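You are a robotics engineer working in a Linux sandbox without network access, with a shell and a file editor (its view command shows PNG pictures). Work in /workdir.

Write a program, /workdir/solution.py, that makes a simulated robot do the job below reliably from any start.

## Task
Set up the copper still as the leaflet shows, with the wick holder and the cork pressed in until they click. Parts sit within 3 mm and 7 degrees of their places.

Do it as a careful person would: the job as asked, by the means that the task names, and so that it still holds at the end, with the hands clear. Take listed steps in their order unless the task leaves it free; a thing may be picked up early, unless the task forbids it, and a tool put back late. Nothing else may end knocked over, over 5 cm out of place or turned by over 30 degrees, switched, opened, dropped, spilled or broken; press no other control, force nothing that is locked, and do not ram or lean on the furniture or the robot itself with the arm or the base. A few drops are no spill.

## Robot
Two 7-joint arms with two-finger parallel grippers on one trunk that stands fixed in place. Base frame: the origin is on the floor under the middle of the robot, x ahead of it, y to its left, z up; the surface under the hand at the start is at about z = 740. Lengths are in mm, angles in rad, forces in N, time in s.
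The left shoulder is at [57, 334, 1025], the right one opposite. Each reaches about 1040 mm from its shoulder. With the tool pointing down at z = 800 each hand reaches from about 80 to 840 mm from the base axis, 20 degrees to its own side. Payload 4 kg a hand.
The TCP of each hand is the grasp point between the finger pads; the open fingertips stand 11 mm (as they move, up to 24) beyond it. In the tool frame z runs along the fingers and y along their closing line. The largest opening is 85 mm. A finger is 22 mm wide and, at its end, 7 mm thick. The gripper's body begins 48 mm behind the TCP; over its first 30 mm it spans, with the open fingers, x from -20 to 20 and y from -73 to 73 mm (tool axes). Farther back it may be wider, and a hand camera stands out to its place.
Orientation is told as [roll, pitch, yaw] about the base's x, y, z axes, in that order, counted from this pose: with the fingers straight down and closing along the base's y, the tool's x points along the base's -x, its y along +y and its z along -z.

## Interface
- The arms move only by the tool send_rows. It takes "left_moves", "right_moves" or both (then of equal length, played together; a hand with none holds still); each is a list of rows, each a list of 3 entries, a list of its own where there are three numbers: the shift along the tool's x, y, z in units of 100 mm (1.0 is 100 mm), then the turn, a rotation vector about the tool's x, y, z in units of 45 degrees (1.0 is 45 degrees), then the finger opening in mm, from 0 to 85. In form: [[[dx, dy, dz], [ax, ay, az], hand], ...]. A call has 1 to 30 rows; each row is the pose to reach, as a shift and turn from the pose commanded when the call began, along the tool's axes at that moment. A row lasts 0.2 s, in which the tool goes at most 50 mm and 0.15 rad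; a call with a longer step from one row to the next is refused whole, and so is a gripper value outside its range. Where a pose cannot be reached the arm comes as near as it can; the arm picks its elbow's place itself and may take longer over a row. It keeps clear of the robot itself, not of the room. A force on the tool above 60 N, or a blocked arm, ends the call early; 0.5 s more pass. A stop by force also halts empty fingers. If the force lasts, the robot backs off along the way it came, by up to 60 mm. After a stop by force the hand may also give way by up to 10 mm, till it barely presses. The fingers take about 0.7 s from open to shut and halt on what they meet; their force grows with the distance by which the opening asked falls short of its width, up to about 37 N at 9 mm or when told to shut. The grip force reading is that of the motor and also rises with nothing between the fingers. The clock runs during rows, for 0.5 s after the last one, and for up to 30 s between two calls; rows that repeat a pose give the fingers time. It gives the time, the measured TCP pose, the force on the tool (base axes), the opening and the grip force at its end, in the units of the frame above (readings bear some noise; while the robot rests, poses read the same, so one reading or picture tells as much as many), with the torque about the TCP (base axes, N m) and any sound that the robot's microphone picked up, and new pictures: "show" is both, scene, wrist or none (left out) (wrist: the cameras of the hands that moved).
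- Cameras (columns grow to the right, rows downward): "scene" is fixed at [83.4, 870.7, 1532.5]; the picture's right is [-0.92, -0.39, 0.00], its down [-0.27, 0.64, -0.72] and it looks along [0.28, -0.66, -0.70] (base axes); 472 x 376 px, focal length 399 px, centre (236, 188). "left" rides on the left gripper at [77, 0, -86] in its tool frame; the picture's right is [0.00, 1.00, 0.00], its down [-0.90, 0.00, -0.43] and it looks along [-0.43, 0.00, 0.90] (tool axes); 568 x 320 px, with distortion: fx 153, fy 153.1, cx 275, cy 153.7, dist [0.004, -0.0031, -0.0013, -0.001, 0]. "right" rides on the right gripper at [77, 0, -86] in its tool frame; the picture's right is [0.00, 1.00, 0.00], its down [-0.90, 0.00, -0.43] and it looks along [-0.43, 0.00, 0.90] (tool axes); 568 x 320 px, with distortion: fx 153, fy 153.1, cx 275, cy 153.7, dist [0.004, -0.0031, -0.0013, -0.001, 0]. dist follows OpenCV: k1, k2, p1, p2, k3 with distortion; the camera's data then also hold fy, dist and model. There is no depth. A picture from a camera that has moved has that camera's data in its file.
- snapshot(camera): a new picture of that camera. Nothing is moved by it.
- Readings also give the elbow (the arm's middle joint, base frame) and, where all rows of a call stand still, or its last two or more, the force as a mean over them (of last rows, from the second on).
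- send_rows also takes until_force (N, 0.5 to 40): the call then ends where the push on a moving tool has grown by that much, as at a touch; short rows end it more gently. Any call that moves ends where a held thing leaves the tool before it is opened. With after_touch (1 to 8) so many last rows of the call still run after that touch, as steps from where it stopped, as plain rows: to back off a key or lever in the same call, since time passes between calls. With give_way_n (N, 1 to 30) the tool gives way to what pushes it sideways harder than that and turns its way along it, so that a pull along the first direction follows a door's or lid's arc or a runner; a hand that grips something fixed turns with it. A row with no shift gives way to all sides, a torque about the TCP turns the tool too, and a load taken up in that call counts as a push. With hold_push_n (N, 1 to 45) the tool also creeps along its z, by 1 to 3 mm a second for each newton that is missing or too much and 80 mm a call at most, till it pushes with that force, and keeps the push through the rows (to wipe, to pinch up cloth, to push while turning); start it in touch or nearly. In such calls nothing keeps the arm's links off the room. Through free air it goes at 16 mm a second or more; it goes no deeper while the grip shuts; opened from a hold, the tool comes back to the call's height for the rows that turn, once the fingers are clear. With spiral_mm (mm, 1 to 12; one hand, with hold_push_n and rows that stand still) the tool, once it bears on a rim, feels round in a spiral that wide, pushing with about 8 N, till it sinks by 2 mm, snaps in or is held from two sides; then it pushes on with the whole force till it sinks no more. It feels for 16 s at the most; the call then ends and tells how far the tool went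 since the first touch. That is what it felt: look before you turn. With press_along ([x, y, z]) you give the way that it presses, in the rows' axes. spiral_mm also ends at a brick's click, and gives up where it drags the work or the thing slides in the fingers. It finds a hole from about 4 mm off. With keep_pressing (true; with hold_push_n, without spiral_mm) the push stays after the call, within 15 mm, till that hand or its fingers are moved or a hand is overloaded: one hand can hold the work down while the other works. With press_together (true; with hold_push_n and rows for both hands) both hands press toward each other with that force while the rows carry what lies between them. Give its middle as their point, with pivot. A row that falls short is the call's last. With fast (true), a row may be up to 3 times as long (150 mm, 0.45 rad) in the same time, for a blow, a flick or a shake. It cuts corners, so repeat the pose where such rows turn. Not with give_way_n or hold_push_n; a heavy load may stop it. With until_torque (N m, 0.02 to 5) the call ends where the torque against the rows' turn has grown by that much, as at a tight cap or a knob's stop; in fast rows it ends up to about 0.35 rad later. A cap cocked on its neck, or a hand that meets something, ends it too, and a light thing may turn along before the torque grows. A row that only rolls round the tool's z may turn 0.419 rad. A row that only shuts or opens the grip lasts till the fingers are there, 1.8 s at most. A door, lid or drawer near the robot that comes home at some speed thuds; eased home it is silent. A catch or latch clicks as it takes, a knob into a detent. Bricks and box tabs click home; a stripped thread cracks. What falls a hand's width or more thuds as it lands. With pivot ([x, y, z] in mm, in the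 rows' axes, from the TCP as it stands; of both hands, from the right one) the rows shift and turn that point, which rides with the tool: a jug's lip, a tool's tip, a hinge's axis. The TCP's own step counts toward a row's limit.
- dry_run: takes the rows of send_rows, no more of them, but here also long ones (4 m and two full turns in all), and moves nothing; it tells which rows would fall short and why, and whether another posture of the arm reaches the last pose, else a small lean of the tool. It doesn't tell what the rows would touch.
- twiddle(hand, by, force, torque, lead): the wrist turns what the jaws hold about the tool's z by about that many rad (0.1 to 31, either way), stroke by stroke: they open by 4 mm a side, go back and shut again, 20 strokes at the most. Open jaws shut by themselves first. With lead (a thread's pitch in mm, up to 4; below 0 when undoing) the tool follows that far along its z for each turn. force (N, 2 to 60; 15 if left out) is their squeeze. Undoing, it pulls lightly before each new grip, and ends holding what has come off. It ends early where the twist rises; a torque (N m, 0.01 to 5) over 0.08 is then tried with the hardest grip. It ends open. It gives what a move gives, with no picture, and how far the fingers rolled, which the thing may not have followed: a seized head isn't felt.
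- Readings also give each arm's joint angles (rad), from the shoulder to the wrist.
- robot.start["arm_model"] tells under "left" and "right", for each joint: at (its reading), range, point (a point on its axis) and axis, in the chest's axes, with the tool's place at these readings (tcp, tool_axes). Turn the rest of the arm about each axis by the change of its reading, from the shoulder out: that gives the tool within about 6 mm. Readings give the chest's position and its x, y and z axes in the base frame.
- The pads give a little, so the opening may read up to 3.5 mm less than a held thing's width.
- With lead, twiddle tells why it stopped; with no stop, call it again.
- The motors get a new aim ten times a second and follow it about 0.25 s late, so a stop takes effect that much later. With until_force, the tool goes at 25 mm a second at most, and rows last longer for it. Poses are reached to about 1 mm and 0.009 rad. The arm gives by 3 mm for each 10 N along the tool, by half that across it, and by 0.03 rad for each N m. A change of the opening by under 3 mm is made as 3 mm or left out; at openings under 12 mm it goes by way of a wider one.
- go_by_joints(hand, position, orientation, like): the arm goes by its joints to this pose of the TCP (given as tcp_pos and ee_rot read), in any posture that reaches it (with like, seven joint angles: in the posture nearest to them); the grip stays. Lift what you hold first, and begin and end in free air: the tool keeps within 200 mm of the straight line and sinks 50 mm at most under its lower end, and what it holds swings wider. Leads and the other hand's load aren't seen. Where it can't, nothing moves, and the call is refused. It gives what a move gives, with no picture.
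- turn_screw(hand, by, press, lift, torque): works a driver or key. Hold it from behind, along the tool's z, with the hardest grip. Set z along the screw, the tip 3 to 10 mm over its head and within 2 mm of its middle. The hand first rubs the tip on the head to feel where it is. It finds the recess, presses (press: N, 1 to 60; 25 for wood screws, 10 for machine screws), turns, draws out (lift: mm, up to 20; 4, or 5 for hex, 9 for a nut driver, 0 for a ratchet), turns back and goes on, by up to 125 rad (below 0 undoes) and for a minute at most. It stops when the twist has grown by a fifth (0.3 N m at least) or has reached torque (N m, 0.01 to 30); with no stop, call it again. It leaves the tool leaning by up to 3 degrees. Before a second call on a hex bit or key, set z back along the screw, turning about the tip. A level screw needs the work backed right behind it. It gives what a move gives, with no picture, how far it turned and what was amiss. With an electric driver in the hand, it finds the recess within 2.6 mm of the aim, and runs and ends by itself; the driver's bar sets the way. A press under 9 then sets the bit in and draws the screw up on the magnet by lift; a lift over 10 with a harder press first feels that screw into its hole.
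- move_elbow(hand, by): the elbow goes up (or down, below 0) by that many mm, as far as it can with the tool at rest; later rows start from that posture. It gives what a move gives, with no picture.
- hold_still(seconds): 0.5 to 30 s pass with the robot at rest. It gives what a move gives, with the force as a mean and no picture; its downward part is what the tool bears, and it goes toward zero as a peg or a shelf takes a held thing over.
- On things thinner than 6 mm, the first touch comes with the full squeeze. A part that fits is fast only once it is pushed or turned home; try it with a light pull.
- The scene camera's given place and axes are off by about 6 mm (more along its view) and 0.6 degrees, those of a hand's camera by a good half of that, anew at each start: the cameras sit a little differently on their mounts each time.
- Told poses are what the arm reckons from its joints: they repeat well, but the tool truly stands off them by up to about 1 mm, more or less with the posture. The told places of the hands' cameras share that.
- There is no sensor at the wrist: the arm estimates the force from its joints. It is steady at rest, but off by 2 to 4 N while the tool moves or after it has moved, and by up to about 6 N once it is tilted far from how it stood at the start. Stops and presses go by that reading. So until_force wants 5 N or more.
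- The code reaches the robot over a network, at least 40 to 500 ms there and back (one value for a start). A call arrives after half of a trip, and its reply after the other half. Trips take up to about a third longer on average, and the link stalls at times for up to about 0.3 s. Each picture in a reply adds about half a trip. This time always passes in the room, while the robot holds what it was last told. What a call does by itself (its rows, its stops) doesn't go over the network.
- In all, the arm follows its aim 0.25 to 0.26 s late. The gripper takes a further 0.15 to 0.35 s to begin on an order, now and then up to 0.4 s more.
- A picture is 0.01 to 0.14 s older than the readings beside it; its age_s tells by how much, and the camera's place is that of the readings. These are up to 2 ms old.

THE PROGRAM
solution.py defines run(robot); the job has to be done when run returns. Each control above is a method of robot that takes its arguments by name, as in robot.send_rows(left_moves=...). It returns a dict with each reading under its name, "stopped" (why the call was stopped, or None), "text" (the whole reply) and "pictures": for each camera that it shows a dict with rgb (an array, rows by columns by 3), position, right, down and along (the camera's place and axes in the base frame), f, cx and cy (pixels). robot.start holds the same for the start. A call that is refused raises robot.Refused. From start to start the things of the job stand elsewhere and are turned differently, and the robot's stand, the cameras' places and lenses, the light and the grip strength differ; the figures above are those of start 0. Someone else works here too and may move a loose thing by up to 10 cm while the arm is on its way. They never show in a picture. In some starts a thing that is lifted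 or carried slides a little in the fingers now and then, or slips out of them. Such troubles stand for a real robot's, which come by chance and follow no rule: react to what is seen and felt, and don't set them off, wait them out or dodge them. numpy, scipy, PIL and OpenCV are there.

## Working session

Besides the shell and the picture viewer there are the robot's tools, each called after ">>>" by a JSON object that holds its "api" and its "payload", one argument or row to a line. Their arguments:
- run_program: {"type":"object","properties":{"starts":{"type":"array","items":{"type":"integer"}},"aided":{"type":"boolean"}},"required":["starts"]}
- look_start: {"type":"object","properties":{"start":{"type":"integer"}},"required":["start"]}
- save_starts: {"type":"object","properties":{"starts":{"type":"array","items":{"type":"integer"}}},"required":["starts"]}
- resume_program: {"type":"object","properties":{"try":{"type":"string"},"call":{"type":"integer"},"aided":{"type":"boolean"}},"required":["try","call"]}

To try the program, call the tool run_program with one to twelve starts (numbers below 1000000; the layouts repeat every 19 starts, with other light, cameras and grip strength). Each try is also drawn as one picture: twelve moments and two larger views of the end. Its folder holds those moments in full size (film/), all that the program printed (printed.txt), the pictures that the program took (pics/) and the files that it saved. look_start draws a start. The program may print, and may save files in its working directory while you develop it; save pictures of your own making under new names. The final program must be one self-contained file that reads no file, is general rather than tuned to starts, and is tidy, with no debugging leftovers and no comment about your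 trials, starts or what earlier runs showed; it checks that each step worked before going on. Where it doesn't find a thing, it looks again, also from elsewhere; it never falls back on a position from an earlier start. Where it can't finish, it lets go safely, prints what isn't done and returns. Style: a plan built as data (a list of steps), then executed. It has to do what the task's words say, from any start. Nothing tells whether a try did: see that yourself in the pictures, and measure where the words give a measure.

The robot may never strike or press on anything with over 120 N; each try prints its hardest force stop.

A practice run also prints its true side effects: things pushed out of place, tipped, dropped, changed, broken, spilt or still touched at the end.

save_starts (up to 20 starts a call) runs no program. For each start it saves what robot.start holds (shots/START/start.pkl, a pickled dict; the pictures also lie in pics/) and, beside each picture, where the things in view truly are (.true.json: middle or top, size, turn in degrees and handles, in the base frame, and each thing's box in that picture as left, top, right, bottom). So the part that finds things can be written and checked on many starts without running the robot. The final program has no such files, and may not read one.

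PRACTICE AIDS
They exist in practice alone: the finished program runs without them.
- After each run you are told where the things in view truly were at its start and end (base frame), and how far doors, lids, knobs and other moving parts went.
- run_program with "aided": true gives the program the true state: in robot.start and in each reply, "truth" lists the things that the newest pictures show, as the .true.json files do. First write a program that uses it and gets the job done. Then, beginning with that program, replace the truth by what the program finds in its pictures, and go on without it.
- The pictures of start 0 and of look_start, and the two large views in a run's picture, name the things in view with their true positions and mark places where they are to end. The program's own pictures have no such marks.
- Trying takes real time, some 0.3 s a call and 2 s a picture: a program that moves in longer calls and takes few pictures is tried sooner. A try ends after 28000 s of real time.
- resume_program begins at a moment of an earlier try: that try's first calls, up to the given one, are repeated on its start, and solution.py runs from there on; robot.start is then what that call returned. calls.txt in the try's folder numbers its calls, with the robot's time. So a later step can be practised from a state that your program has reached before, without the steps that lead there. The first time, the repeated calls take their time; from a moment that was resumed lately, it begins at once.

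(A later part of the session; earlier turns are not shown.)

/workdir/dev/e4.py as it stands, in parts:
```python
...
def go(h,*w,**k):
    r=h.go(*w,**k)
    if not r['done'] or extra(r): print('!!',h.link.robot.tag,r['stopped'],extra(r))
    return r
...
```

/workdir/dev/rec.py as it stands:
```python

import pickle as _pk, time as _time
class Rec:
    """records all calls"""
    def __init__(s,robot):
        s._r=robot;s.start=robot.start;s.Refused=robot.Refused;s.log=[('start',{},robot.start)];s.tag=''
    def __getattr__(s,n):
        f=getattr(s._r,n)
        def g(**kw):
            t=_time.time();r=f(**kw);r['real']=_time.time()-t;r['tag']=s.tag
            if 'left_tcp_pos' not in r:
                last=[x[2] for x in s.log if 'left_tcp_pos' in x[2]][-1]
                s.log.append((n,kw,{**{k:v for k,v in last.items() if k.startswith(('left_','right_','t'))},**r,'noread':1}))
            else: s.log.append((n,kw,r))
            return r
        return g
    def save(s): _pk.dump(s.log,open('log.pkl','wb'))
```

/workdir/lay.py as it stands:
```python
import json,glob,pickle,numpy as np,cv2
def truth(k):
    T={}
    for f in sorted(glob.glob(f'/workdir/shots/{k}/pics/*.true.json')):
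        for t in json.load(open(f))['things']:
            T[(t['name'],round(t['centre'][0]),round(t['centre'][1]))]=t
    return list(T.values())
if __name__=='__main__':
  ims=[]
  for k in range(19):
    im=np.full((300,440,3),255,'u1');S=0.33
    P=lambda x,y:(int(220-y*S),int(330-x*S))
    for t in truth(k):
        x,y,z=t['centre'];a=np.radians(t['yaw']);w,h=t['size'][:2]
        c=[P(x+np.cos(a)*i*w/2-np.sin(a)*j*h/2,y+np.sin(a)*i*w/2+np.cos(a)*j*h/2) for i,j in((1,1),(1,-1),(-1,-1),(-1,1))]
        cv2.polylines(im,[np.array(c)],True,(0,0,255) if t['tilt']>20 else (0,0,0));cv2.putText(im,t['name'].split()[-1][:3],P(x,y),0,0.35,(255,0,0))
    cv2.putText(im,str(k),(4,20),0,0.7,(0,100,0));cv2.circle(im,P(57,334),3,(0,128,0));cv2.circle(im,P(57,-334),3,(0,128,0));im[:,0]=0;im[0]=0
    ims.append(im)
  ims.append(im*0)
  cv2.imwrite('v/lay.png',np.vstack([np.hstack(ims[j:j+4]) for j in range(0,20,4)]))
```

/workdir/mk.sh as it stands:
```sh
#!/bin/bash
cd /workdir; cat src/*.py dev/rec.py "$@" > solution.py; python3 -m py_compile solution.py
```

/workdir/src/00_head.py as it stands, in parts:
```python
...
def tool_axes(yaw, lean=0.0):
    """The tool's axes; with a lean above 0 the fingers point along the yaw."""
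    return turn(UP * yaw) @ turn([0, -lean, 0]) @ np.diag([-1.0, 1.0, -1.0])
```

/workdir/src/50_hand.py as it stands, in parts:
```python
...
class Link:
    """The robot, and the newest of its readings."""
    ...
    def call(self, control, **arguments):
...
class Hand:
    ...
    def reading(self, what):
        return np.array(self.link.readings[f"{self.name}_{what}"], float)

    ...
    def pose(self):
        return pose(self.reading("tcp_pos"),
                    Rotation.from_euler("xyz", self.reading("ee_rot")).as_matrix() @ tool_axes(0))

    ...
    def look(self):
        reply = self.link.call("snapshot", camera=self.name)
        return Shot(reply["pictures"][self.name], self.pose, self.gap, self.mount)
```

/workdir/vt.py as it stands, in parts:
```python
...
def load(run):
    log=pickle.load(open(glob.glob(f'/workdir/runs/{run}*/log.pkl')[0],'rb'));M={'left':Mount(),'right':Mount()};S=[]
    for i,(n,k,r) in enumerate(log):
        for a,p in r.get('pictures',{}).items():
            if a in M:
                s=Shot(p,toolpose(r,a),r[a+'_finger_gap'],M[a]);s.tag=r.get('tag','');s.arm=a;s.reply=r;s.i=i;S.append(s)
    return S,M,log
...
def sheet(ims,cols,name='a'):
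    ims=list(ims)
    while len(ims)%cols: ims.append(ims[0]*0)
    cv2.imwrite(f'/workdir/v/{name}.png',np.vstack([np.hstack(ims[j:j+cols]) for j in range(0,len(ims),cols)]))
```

View /workdir/v/lay.png

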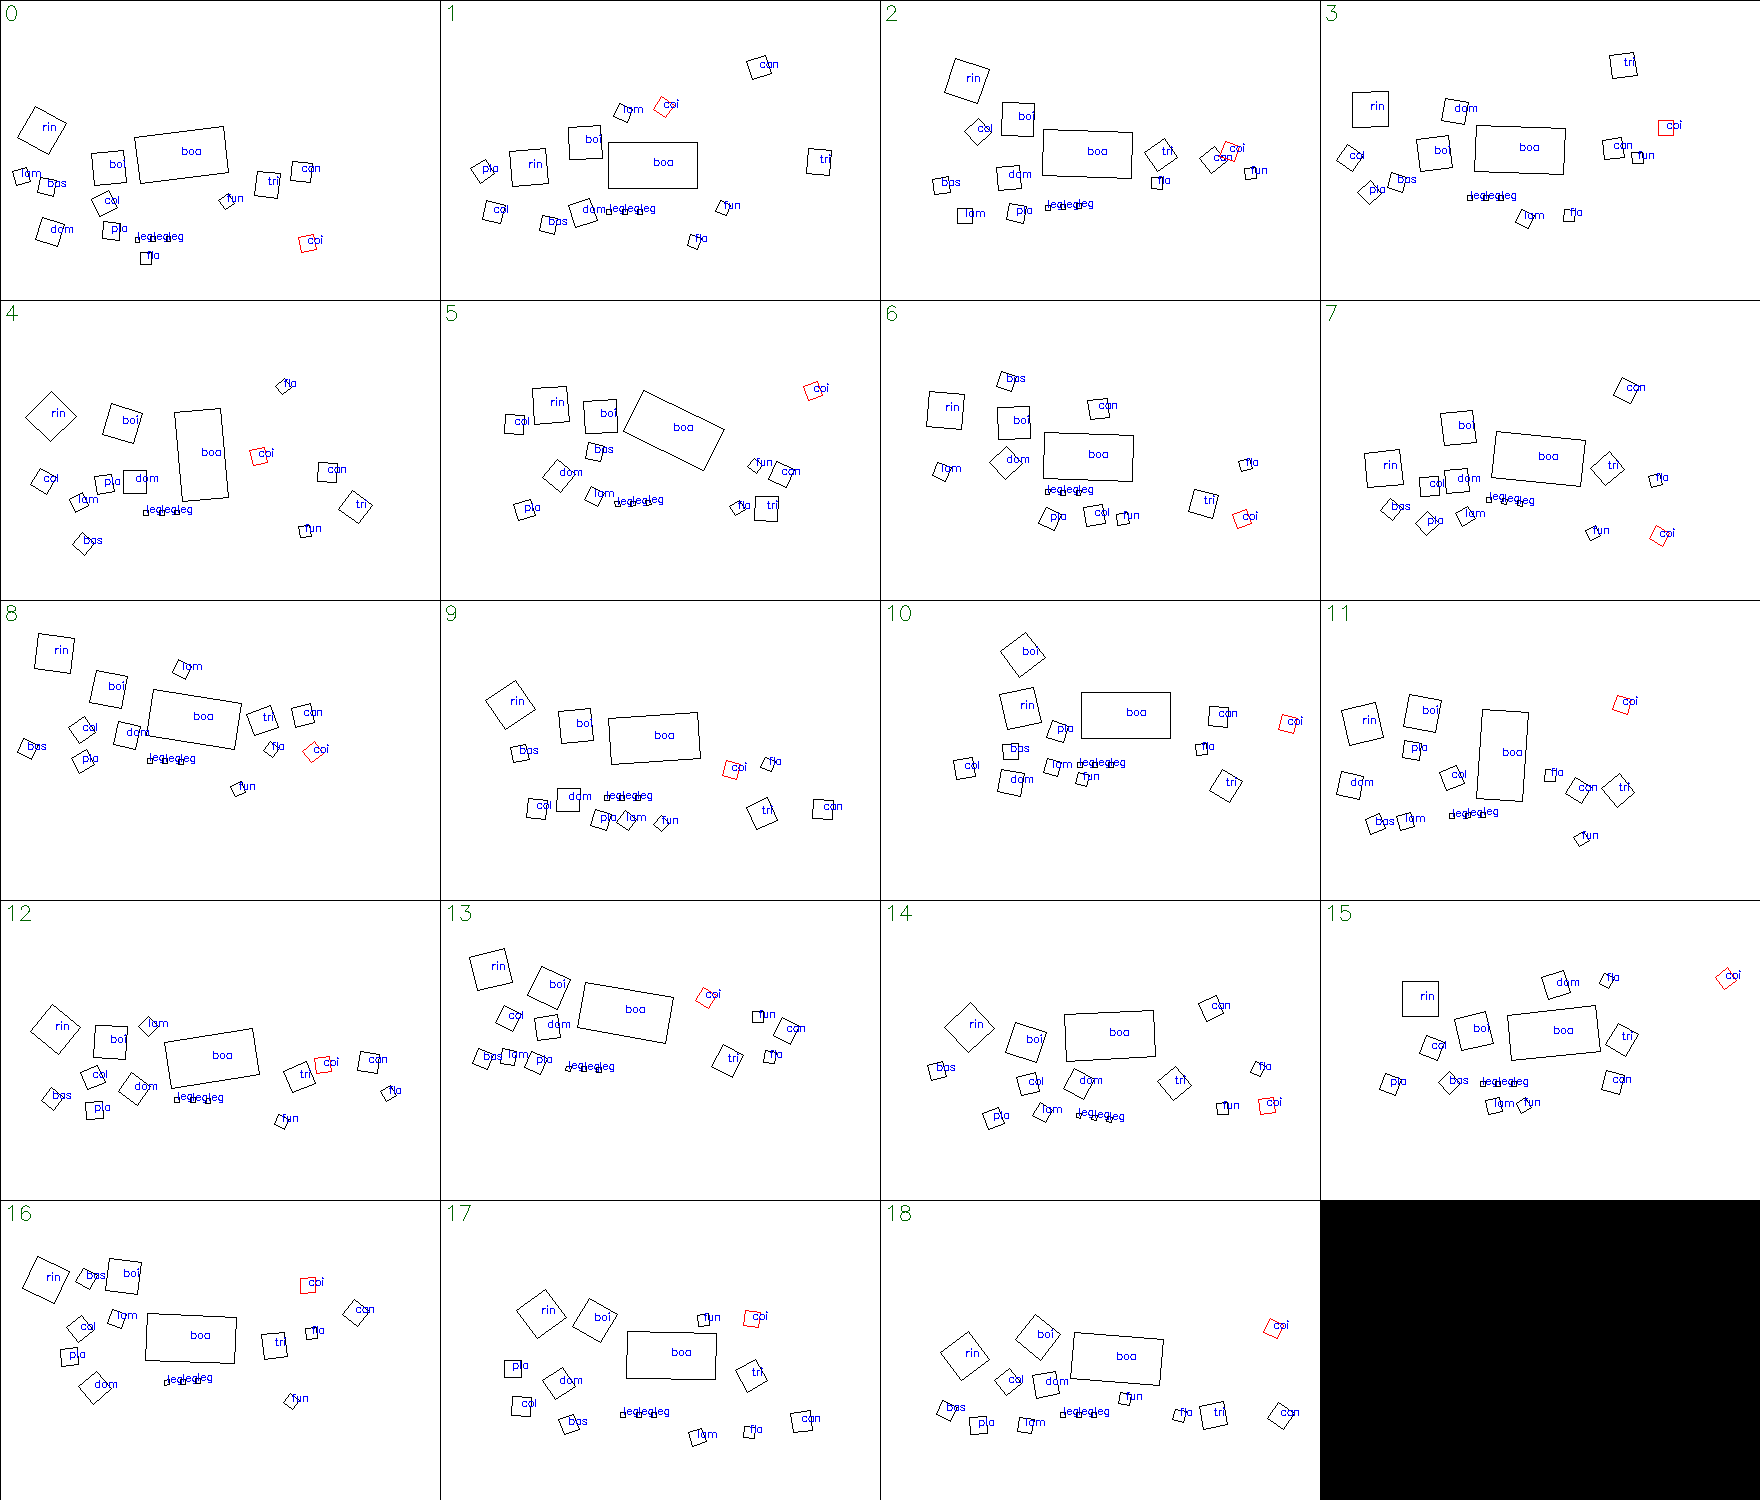

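View /workdir/v/leaf1.png

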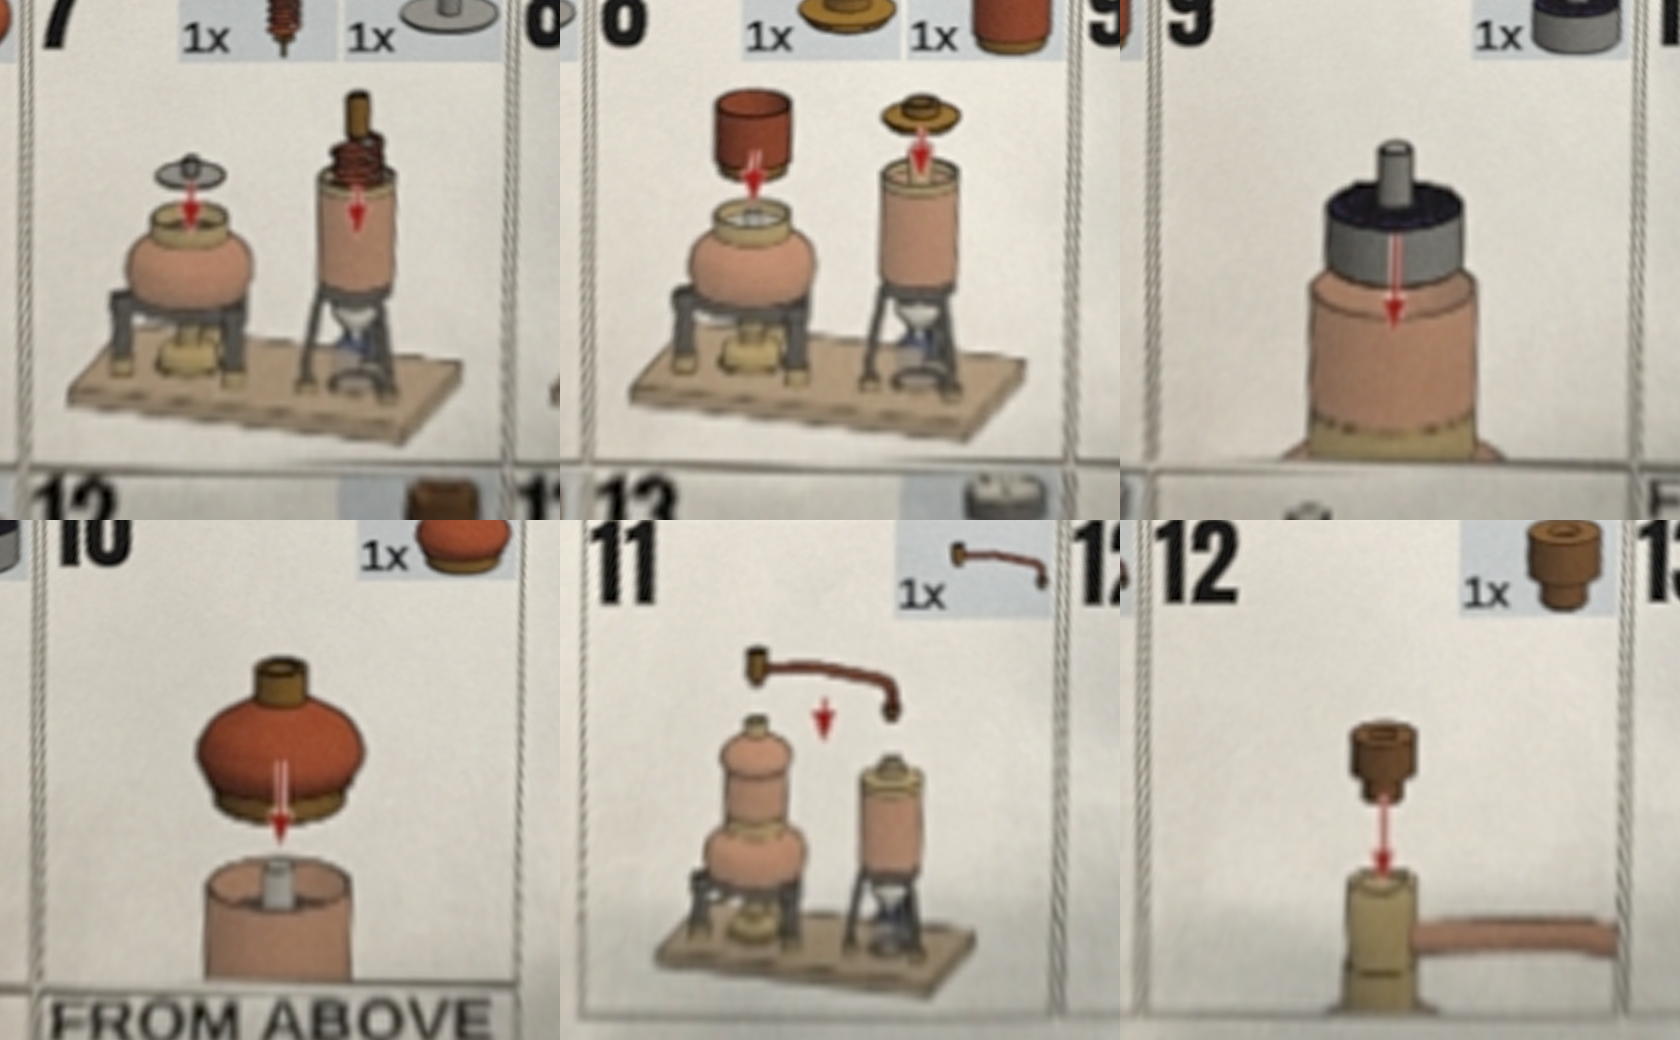

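View /workdir/v/leaf2.png

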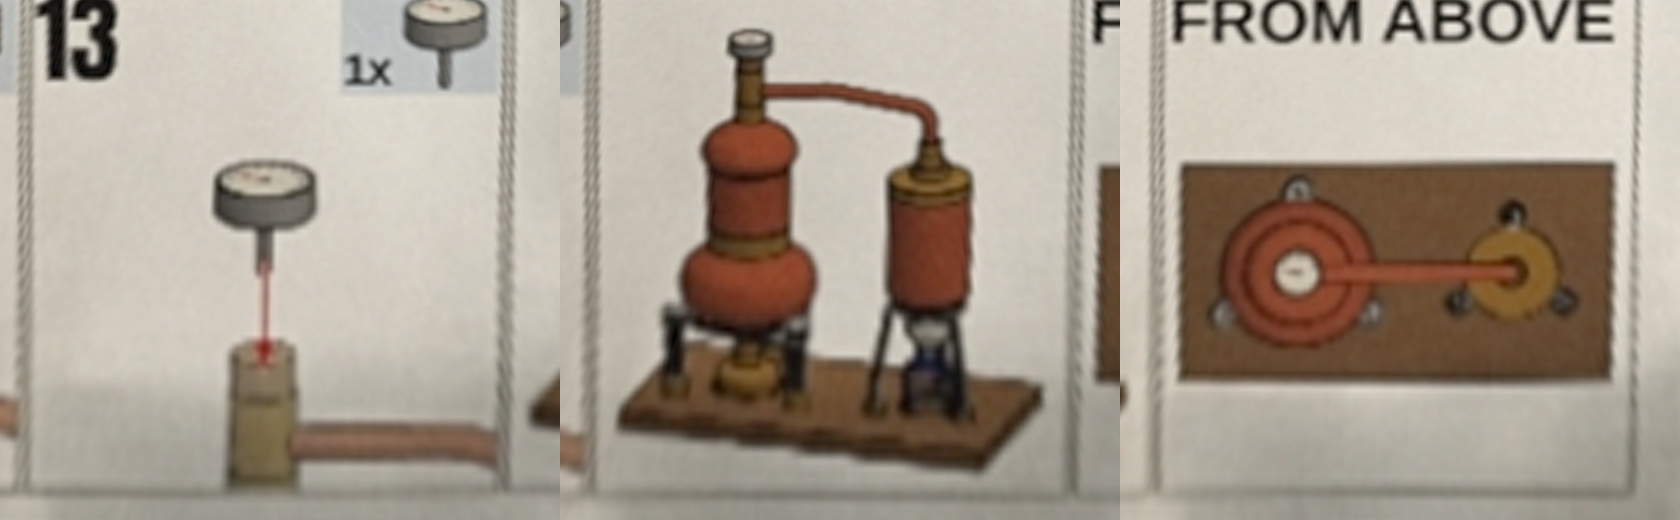

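View /workdir/v/a.png

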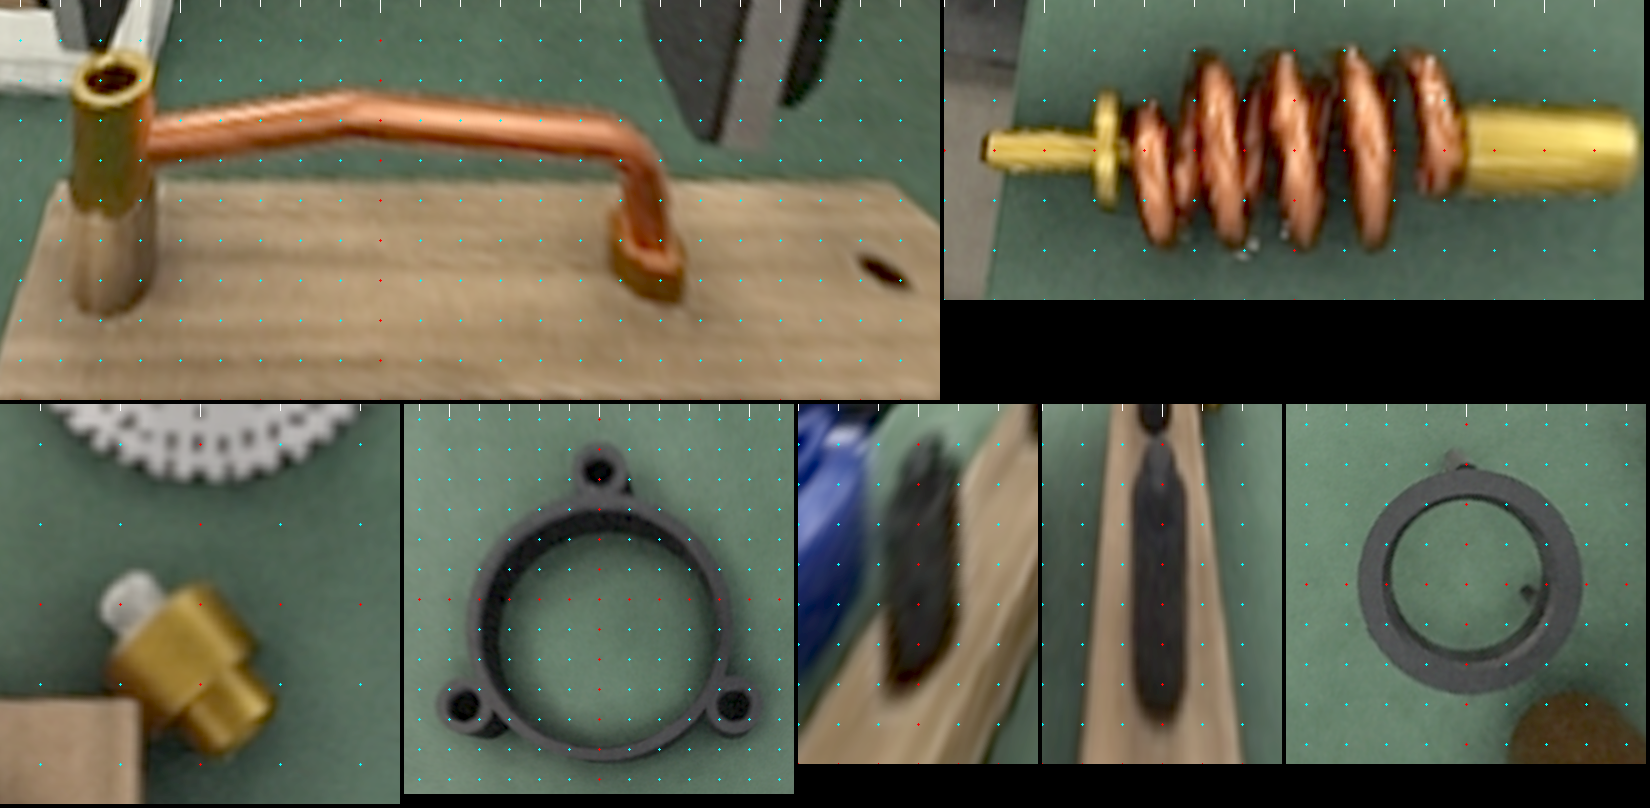

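```bash
cd /workdir; python3 - <<'E'
import pickle,cv2,numpy as np
from lay import truth
ims=[];sz={}
for k in range(19):
    s=pickle.load(open(f'shots/{k}/start.pkl','rb'))
    im=s['pictures']['scene']['rgb'][...,::-1].copy();im=cv2.resize(im,(380,300),interpolation=cv2.INTER_AREA);cv2.putText(im,str(k),(4,22),0,0.8,(0,0,255),2);ims.append(im)
    print(k,np.round(s['left_tcp_pos']),np.round(s['right_tcp_pos']),np.round(s['left_elbow']),np.round(s['right_elbow']),np.round(s['left_ee_rot'],1),np.round(s['chest position']))
    for t in truth(k): sz.setdefault(t['name'],set()).add(tuple(t['size']))
print(sz)
ims.append(im*0)
cv2.imwrite('v/a.png',np.vstack([np.hstack(ims[j:j+5]) for j in range(0,20,5)]))
E
```

```text
0 [ 471.  271. 1037.] [ 450.  -96. 1074.] [ 214.  444. 1400.] [ 213. -301. 1416.] [0. 0. 0.] [  -0.    0. 1025.]
1 [ 422.  180. 1079.] [ 517. -167.  999.] [ 151.  331. 1436.] [ 279. -357. 1383.] [0. 0. 0.] [  -0.   -0. 1025.]
2 [ 519.  162. 1018.] [ 533. -331. 1004.] [ 276.  352. 1385.] [ 265. -493. 1354.] [0. 0. 0.] [   0.   -0. 1025.]
3 [ 464.  283. 1033.] [ 423. -181. 1081.] [ 202.  446. 1404.] [ 168. -361. 1430.] [ 0. -0.  0.] [  -0.    0. 1025.]
4 [ 493.  228. 1026.] [ 525. -136. 1033.] [ 234.  393. 1402.] [ 284. -334. 1381.] [0. 0. 0.] [   0.    0. 1025.]
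5 [ 428.  169. 1088.] [ 489. -237. 1071.] [ 202.  386. 1417.] [ 247. -437. 1386.] [0. 0. 0.] [  -0.    0. 1025.]
6 [ 427.  173. 1079.] [ 566. -326.  990.] [ 167.  345. 1431.] [ 280. -211. 1364.] [0. 0. 0.] [  -0.   -0. 1025.]
7 [ 530.  118. 1000.] [ 443. -315. 1082.] [ 288.  307. 1378.] [ 193. -506. 1383.] [0. 0. 0.] [  -0.   -0. 1025.]
8 [ 494.  227. 1042.] [ 499. -216. 1050.] [ 211.  348. 1417.] [ 242. -393. 1399.] [0. 0. 0.] [   0.   -0. 1025.]
9 [ 439.  134. 1053.] [ 478. -259. 1047.] [ 194.  322. 1424.] [ 249. -475. 1372.] [0. 0. 0.] [   0.    0. 1025.]
10 [503. 205. 998.] [ 530. -247.  983.] [ 252.  373. 1397.] [ 282. -426. 1369.] [ 0. -0.  0.] [  -0.    0. 1025.]
11 [ 498.  217. 1059.] [ 493. -229. 1025.] [ 213.  341. 1417.] [ 242. -410. 1396.] [0. 0. 0.] [   0.   -0. 1025.]
12 [ 486.  244. 1019.] [ 478. -260. 1046.] [ 214.  377. 1414.] [ 249. -475. 1372.] [0. 0. 0.] [   0.    0. 1025.]
13 [ 537.  412. 1000.] [535. -93. 988.] [ 284.  234. 1368.] [ 306. -298. 1365.] [ 0. -0. -0.] [   0.   -0. 1025.]
14 [ 374.   38. 1039.] [ 468. -434. 1092.] [ 161.  255. 1426.] [ 218. -243. 1405.] [0. 0. 0.] [  -0.    0. 1025.]
15 [501. 210. 986.] [ 485. -245. 1006.] [ 254.  379. 1395.] [ 257. -453. 1376.] [ 0. -0.  0.] [  -0.    0. 1025.]
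16 [ 503.  205. 1028.] [ 494. -225. 1039.] [ 239.  362. 1404.] [ 262. -434. 1379.] [0. 0. 0.] [  -0.    0. 1025.]
17 [ 438.  142. 1046.] [ 475. -264. 1070.] [ 199.  337. 1422.] [ 234. -465. 1384.] [ 0. -0.  0.] [  -0.   -0. 1025.]
18 [ 441.  131. 1056.] [ 412. -203. 1084.] [ 192.  315. 1424.] [ 182. -416. 1418.] [0. 0. 0.] [  -0.    0. 1025.]
{'still board': {(270.0, 140.0, 32.0)}, 'spirit lamp': {(44.0, 44.0, 27.0)}, 'iron leg': {(15.0, 15.0, 64.0)}, 'trivet ring': {(109.0, 106.0, 12.0)}, 'copper boiler': {(98.0, 98.0, 69.0)}, 'sieve plate': {(52.0, 52.0, 17.0)}, 'copper column': {(58.0, 58.0, 56.0)}, 'lavender basket': {(48.0, 48.0, 46.0)}, 'onion dome': {(70.0, 70.0, 60.0)}, 'blue flask': {(34.0, 34.0, 50.0)}, 'small funnel': {(34.0, 34.0, 33.0)}, 'cooler tripod': {(75.0, 70.0, 92.0)}, 'cooler can': {(59.0, 59.0, 94.0)}, 'cooling coil': {(46.0, 46.0, 126.0)}}
```

View /workdir/v/a.png

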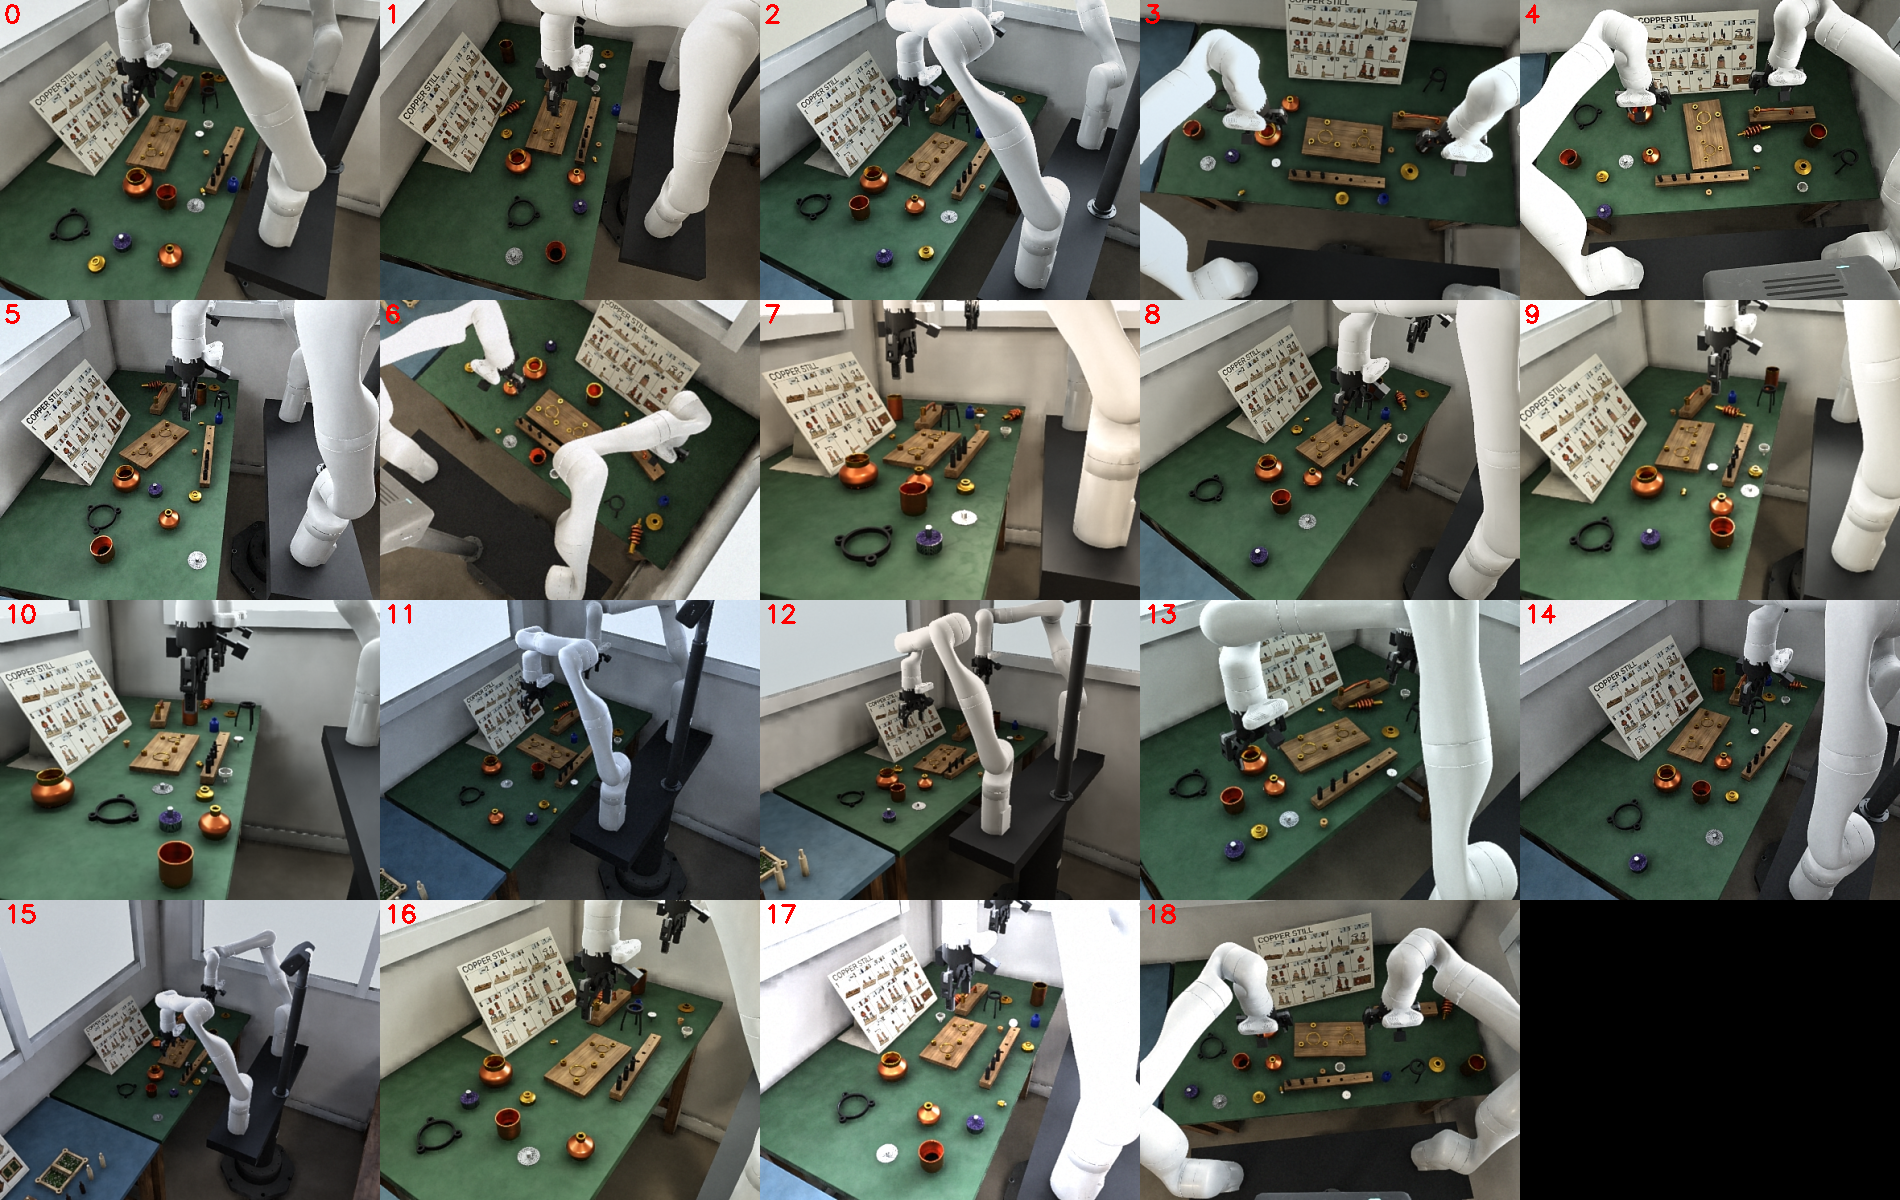

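```bash
cd /workdir; cat > dev/e5.py <<'E'
def T(x,y,z,yaw,lean=0): return pose([x,y,z],tool_axes(yaw,lean))
def run(robot):
    t0=_time.time();rec=Rec(robot);link=Link(rec);L,R=Hand(link,'left'),Hand(link,'right')
    try:
        for h,y in((L,330),(R,-220)):
            rec.tag='over'
            h.go(T(430,y,1060,0))
            r=link.call('move_elbow',hand=h.name,by=200);h.aim=h.pose
            print(h.reading('joint angles'),h.reading('elbow'),r['stopped'])
            h.look()
            h.go(T(470,y,1080,0,0.65));h.look()
            h.go(T(430,y,1060,0))
        print(round(t0%10000),round(_time.time()%10000),link.readings['t'])
    finally: rec.save()
E
./mk.sh dev/e5.py
```

```text
(no output)
```

>>> {"api": "run_program", "payload": {
  "starts": [0,1,2,3]
}}

```text
start 0: the program ran to its end; ended at 16 s after 12 calls; force stops 0; side effects: none; picture: runs/008_start0/film.png
truly, at the start (base frame, mm): still board middle [531.0, 116.0, 756.0], turned 97.0 degrees; spirit lamp middle [465.0, 602.0, 753.0], turned 108.0 degrees; iron leg middle [274.0, 250.0, 786.0], turned -90.0 degrees; iron leg middle [275.0, 203.0, 786.0], turned -90.0 degrees; iron leg middle [275.0, 156.0, 786.0], turned -90.0 degrees; trivet ring middle [605.0, 539.0, 746.0], turned -30.0 degrees; copper boiler middle [491.0, 336.0, 774.0], turned 95.0 degrees; sieve plate middle [300.0, 328.0, 748.0], turned 86.0 degrees; copper column middle [383.0, 351.0, 768.0], turned 27.0 degrees; lavender basket middle [434.0, 524.0, 763.0], turned 78.0 degrees; onion dome middle [296.0, 514.0, 770.0], turned -18.0 degrees; blue flask middle [217.0, 224.0, 765.0], turned -180.0 degrees; small funnel middle [389.0, -20.0, 756.0], turned 124.0 degrees; cooler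 tripod middle [440.0, -145.0, 786.0], turned -7.0 degrees; cooler can middle [479.0, -247.0, 787.0], turned -6.0 degrees; cooling coil middle [262.0, -265.0, 761.0], turned 99.0 degrees
truly, at the end (base frame, mm): still board middle [531.0, 116.0, 756.0], turned 97.0 degrees; spirit lamp middle [465.0, 602.0, 753.0], turned 108.0 degrees; iron leg middle [274.0, 250.0, 786.0], turned -90.0 degrees; iron leg middle [275.0, 203.0, 786.0], turned -90.0 degrees; iron leg middle [275.0, 156.0, 786.0], turned -90.0 degrees; trivet ring middle [605.0, 539.0, 746.0], turned -30.0 degrees; copper boiler middle [491.0, 336.0, 774.0], turned 95.0 degrees; sieve plate middle [300.0, 328.0, 748.0], turned 86.0 degrees; copper column middle [383.0, 351.0, 768.0], turned 27.0 degrees; lavender basket middle [434.0, 524.0, 763.0], turned 78.0 degrees; onion dome middle [296.0, 514.0, 770.0], turned -18.0 degrees; blue flask middle [217.0, 224.0, 765.0], turned -180.0 degrees; small funnel middle [389.0, -20.0, 756.0], turned 124.0 degrees; cooler tripod middle [440.0, -145.0, 786.0], turned -7.0 degrees; cooler can middle [479.0, -247.0, 787.0], turned -6.0 degrees; cooling coil middle [262.0, -265.0, 761.0], turned 99.0 degrees
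[-0.674  0.237 -0.84   1.627  0.18   1.358  2.95 ] [ 129.2  395.1 1434.9] None
[-0.072  0.22  -0.449  1.588  0.096  1.354  2.756] [ 148.1 -342.1 1436. ] None
4756 4772 15.6

start 1: the program ran to its end; ended at 14 s after 12 calls; force stops 0; side effects: none; picture: runs/008_start1/film.png
truly, at the start (base frame, mm): still board middle [499.0, 20.0, 756.0], turned -90.0 degrees; spirit lamp middle [658.0, 111.0, 753.0], turned 66.0 degrees; iron leg middle [358.0, 154.0, 786.0], turned -90.0 degrees; iron leg middle [358.0, 107.0, 786.0], turned -90.0 degrees; iron leg middle [358.0, 60.0, 786.0], turned -90.0 degrees; trivet ring middle [493.0, 398.0, 746.0], turned 95.0 degrees; copper boiler middle [567.0, 227.0, 774.0], turned 93.0 degrees; sieve plate middle [481.0, 537.0, 748.0], turned 122.0 degrees; copper column middle [357.0, 504.0, 768.0], turned -104.0 degrees; lavender basket middle [319.0, 338.0, 763.0], turned -12.0 degrees; onion dome middle [355.0, 234.0, 770.0], turned -71.0 degrees; blue flask middle [267.0, -104.0, 765.0], turned -19.0 degrees; small funnel middle [369.0, -192.0, 756.0], turned 66.0 degrees; cooler tripod middle [509.0, -483.0, 786.0], turned 175.0 degrees; cooler can middle [796.0, -300.0, 787.0], turned -162.0 degrees; cooling coil middle [675.0, -11.0, 761.0], turned 146.0 degrees
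truly, at the end (base frame, mm): still board middle [499.0, 20.0, 756.0], turned -90.0 degrees; spirit lamp middle [658.0, 111.0, 753.0], turned 66.0 degrees; iron leg middle [358.0, 154.0, 786.0], turned -90.0 degrees; iron leg middle [358.0, 107.0, 786.0], turned -90.0 degrees; iron leg middle [358.0, 60.0, 786.0], turned -90.0 degrees; trivet ring middle [493.0, 398.0, 746.0], turned 95.0 degrees; copper boiler middle [567.0, 227.0, 774.0], turned 93.0 degrees; sieve plate middle [481.0, 537.0, 748.0], turned 122.0 degrees; copper column middle [357.0, 504.0, 768.0], turned -104.0 degrees; lavender basket middle [319.0, 338.0, 763.0], turned -12.0 degrees; onion dome middle [355.0, 234.0, 770.0], turned -71.0 degrees; blue flask middle [267.0, -104.0, 765.0], turned -19.0 degrees; small funnel middle [369.0, -192.0, 756.0], turned 66.0 degrees; cooler tripod middle [509.0, -483.0, 786.0], turned 175.0 degrees; cooler can middle [796.0, -300.0, 787.0], turned -162.0 degrees; cooling coil middle [675.0, -11.0, 761.0], turned 146.0 degrees
[-0.372  0.182 -0.445  1.632  0.08   1.347  3.058] [ 125.9  362.  1439. ] None
[-0.106  0.225 -0.494  1.588  0.108  1.356  2.742] [ 150.  -346.  1435.9] None
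4756 4772 13.5

start 2: the program ran to its end; ended at 13 s after 12 calls; force stops 0; side effects: none; picture: runs/008_start2/film.png
truly, at the start (base frame, mm): still board middle [533.0, 38.0, 756.0], turned -92.0 degrees; spirit lamp middle [345.0, 409.0, 753.0], turned -180.0 degrees; iron leg middle [370.0, 158.0, 786.0], turned -87.0 degrees; iron leg middle [372.0, 111.0, 786.0], turned -87.0 degrees; iron leg middle [375.0, 64.0, 786.0], turned -87.0 degrees; trivet ring middle [754.0, 404.0, 746.0], turned 161.0 degrees; copper boiler middle [638.0, 248.0, 774.0], turned -92.0 degrees; sieve plate middle [354.0, 253.0, 748.0], turned 168.0 degrees; copper column middle [601.0, 371.0, 768.0], turned -137.0 degrees; lavender basket middle [437.0, 480.0, 763.0], turned 98.0 degrees; onion dome middle [461.0, 276.0, 770.0], turned 5.0 degrees; blue flask middle [445.0, -173.0, 765.0], turned 87.0 degrees; small funnel middle [475.0, -456.0, 756.0], turned 4.0 degrees; cooler tripod middle [531.0, -185.0, 786.0], turned -56.0 degrees; cooler can middle [515.0, -343.0, 787.0], turned -52.0 degrees; cooling coil middle [541.0, -393.0, 760.0], turned -20.0 degrees
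truly, at the end (base frame, mm): still board middle [533.0, 38.0, 756.0], turned -92.0 degrees; spirit lamp middle [345.0, 409.0, 753.0], turned -180.0 degrees; iron leg middle [370.0, 158.0, 786.0], turned -87.0 degrees; iron leg middle [372.0, 111.0, 786.0], turned -87.0 degrees; iron leg middle [375.0, 64.0, 786.0], turned -87.0 degrees; trivet ring middle [754.0, 404.0, 746.0], turned 161.0 degrees; copper boiler middle [638.0, 248.0, 774.0], turned -92.0 degrees; sieve plate middle [354.0, 253.0, 748.0], turned 168.0 degrees; copper column middle [601.0, 371.0, 768.0], turned -137.0 degrees; lavender basket middle [437.0, 480.0, 763.0], turned 98.0 degrees; onion dome middle [461.0, 276.0, 770.0], turned 5.0 degrees; blue flask middle [445.0, -173.0, 765.0], turned 87.0 degrees; small funnel middle [475.0, -456.0, 756.0], turned 4.0 degrees; cooler tripod middle [531.0, -185.0, 786.0], turned -56.0 degrees; cooler can middle [515.0, -343.0, 787.0], turned -52.0 degrees; cooling coil middle [541.0, -393.0, 760.0], turned -20.0 degrees
[-0.623  0.225 -0.771  1.627  0.161  1.356  2.971] [ 129.1  387.9 1436. ] None
[-0.325  0.272 -0.792  1.585  0.197  1.367  2.653] [ 160.  -371.1 1430.9] None
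4756 4772 13.4

start 3: the program ran to its end; ended at 14 s after 12 calls; force stops 0; side effects: none; picture: runs/008_start3/film.png
truly, at the start (base frame, mm): still board middle [545.0, 61.0, 756.0], turned -92.0 degrees; spirit lamp middle [337.0, 46.0, 753.0], turned -24.0 degrees; iron leg middle [399.0, 211.0, 786.0], turned -90.0 degrees; iron leg middle [399.0, 164.0, 786.0], turned -90.0 degrees; iron leg middle [399.0, 117.0, 786.0], turned -90.0 degrees; trivet ring middle [669.0, 514.0, 746.0], turned -89.0 degrees; copper boiler middle [535.0, 319.0, 774.0], turned -173.0 degrees; sieve plate middle [416.0, 516.0, 748.0], turned -47.0 degrees; copper column middle [521.0, 576.0, 768.0], turned -34.0 degrees; lavender basket middle [447.0, 433.0, 763.0], turned 73.0 degrees; onion dome middle [662.0, 258.0, 770.0], turned 80.0 degrees; blue flask middle [346.0, -89.0, 765.0], turned 176.0 degrees; small funnel middle [521.0, -295.0, 756.0], turned -177.0 degrees; cooler tripod middle [802.0, -252.0, 786.0], turned -82.0 degrees; cooler can middle [549.0, -222.0, 787.0], turned -173.0 degrees; cooling coil middle [612.0, -382.0, 761.0], turned 88.0 degrees
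truly, at the end (base frame, mm): still board middle [545.0, 61.0, 756.0], turned -92.0 degrees; spirit lamp middle [337.0, 46.0, 753.0], turned -24.0 degrees; iron leg middle [399.0, 211.0, 786.0], turned -90.0 degrees; iron leg middle [399.0, 164.0, 786.0], turned -90.0 degrees; iron leg middle [399.0, 117.0, 786.0], turned -90.0 degrees; trivet ring middle [669.0, 514.0, 746.0], turned -89.0 degrees; copper boiler middle [535.0, 319.0, 774.0], turned -173.0 degrees; sieve plate middle [416.0, 516.0, 748.0], turned -47.0 degrees; copper column middle [521.0, 576.0, 768.0], turned -34.0 degrees; lavender basket middle [447.0, 433.0, 763.0], turned 73.0 degrees; onion dome middle [662.0, 258.0, 770.0], turned 80.0 degrees; blue flask middle [346.0, -89.0, 765.0], turned 176.0 degrees; small funnel middle [521.0, -295.0, 756.0], turned -177.0 degrees; cooler tripod middle [802.0, -252.0, 786.0], turned -82.0 degrees; cooler can middle [549.0, -222.0, 787.0], turned -173.0 degrees; cooling coil middle [612.0, -382.0, 761.0], turned 88.0 degrees
[-0.614  0.222 -0.757  1.63   0.154  1.351  2.978] [ 128.  387. 1436.] None
[-0.049  0.215 -0.419  1.593  0.089  1.353  2.761] [ 147.1 -340.  1435.9] None
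4756 4772 13.5
```

```bash
cd /workdir; df -h /workdir | tail -1; ls runs/008_start0/pics | head; cat runs/008_start0/calls.txt | cut -c1-200 | head -5; python3 - <<'E'
from vt import *
ims=[]
for k in (0,1):
    S,M,log=load(f'008_start{k}')
    ims+=[s.rgb[...,::-1] for s in S[2:]]
S,M,log=load('007')
print([(i,s.arm[0],s.tag,round(s.gap)) for i,s in enumerate(S) if s.tag.endswith('hand') or s.tag=='gripper'])
ims+=[s.rgb[...,::-1] for s in S if s.tag in('column_hand','dome_hand','ring_hand','gripper')][:7]
sheet(ims,3)
E
```

```text
/dev/vda        252G  1.7G   80G   2% /
000_left.json
000_left.png
000_right.json
000_right.png
000_scene.json
000_scene.png
003_left.json
003_left.png
006_left.json
006_left.png
1 1.0 s send_rows
2 2.7 s move_elbow
3 2.9 s snapshot
4 5.6 s send_rows
5 5.8 s snapshot
[(22, 'r', 'gripper', 85), (23, 'r', 'gripper', 85), (24, 'r', 'gripper', 85), (26, 'l', 'boiler_hand', 58), (30, 'l', 'column_hand', 58), (34, 'l', 'dome_hand', 20), (38, 'l', 'basket_hand', 12), (42, 'l', 'lamp_hand', 44), (46, 'l', 'ring_hand', 0), (49, 'l', 'gripper', 21), (51, 'r', 'can_hand', 58), (55, 'r', 'tripod_hand', 56)]
```

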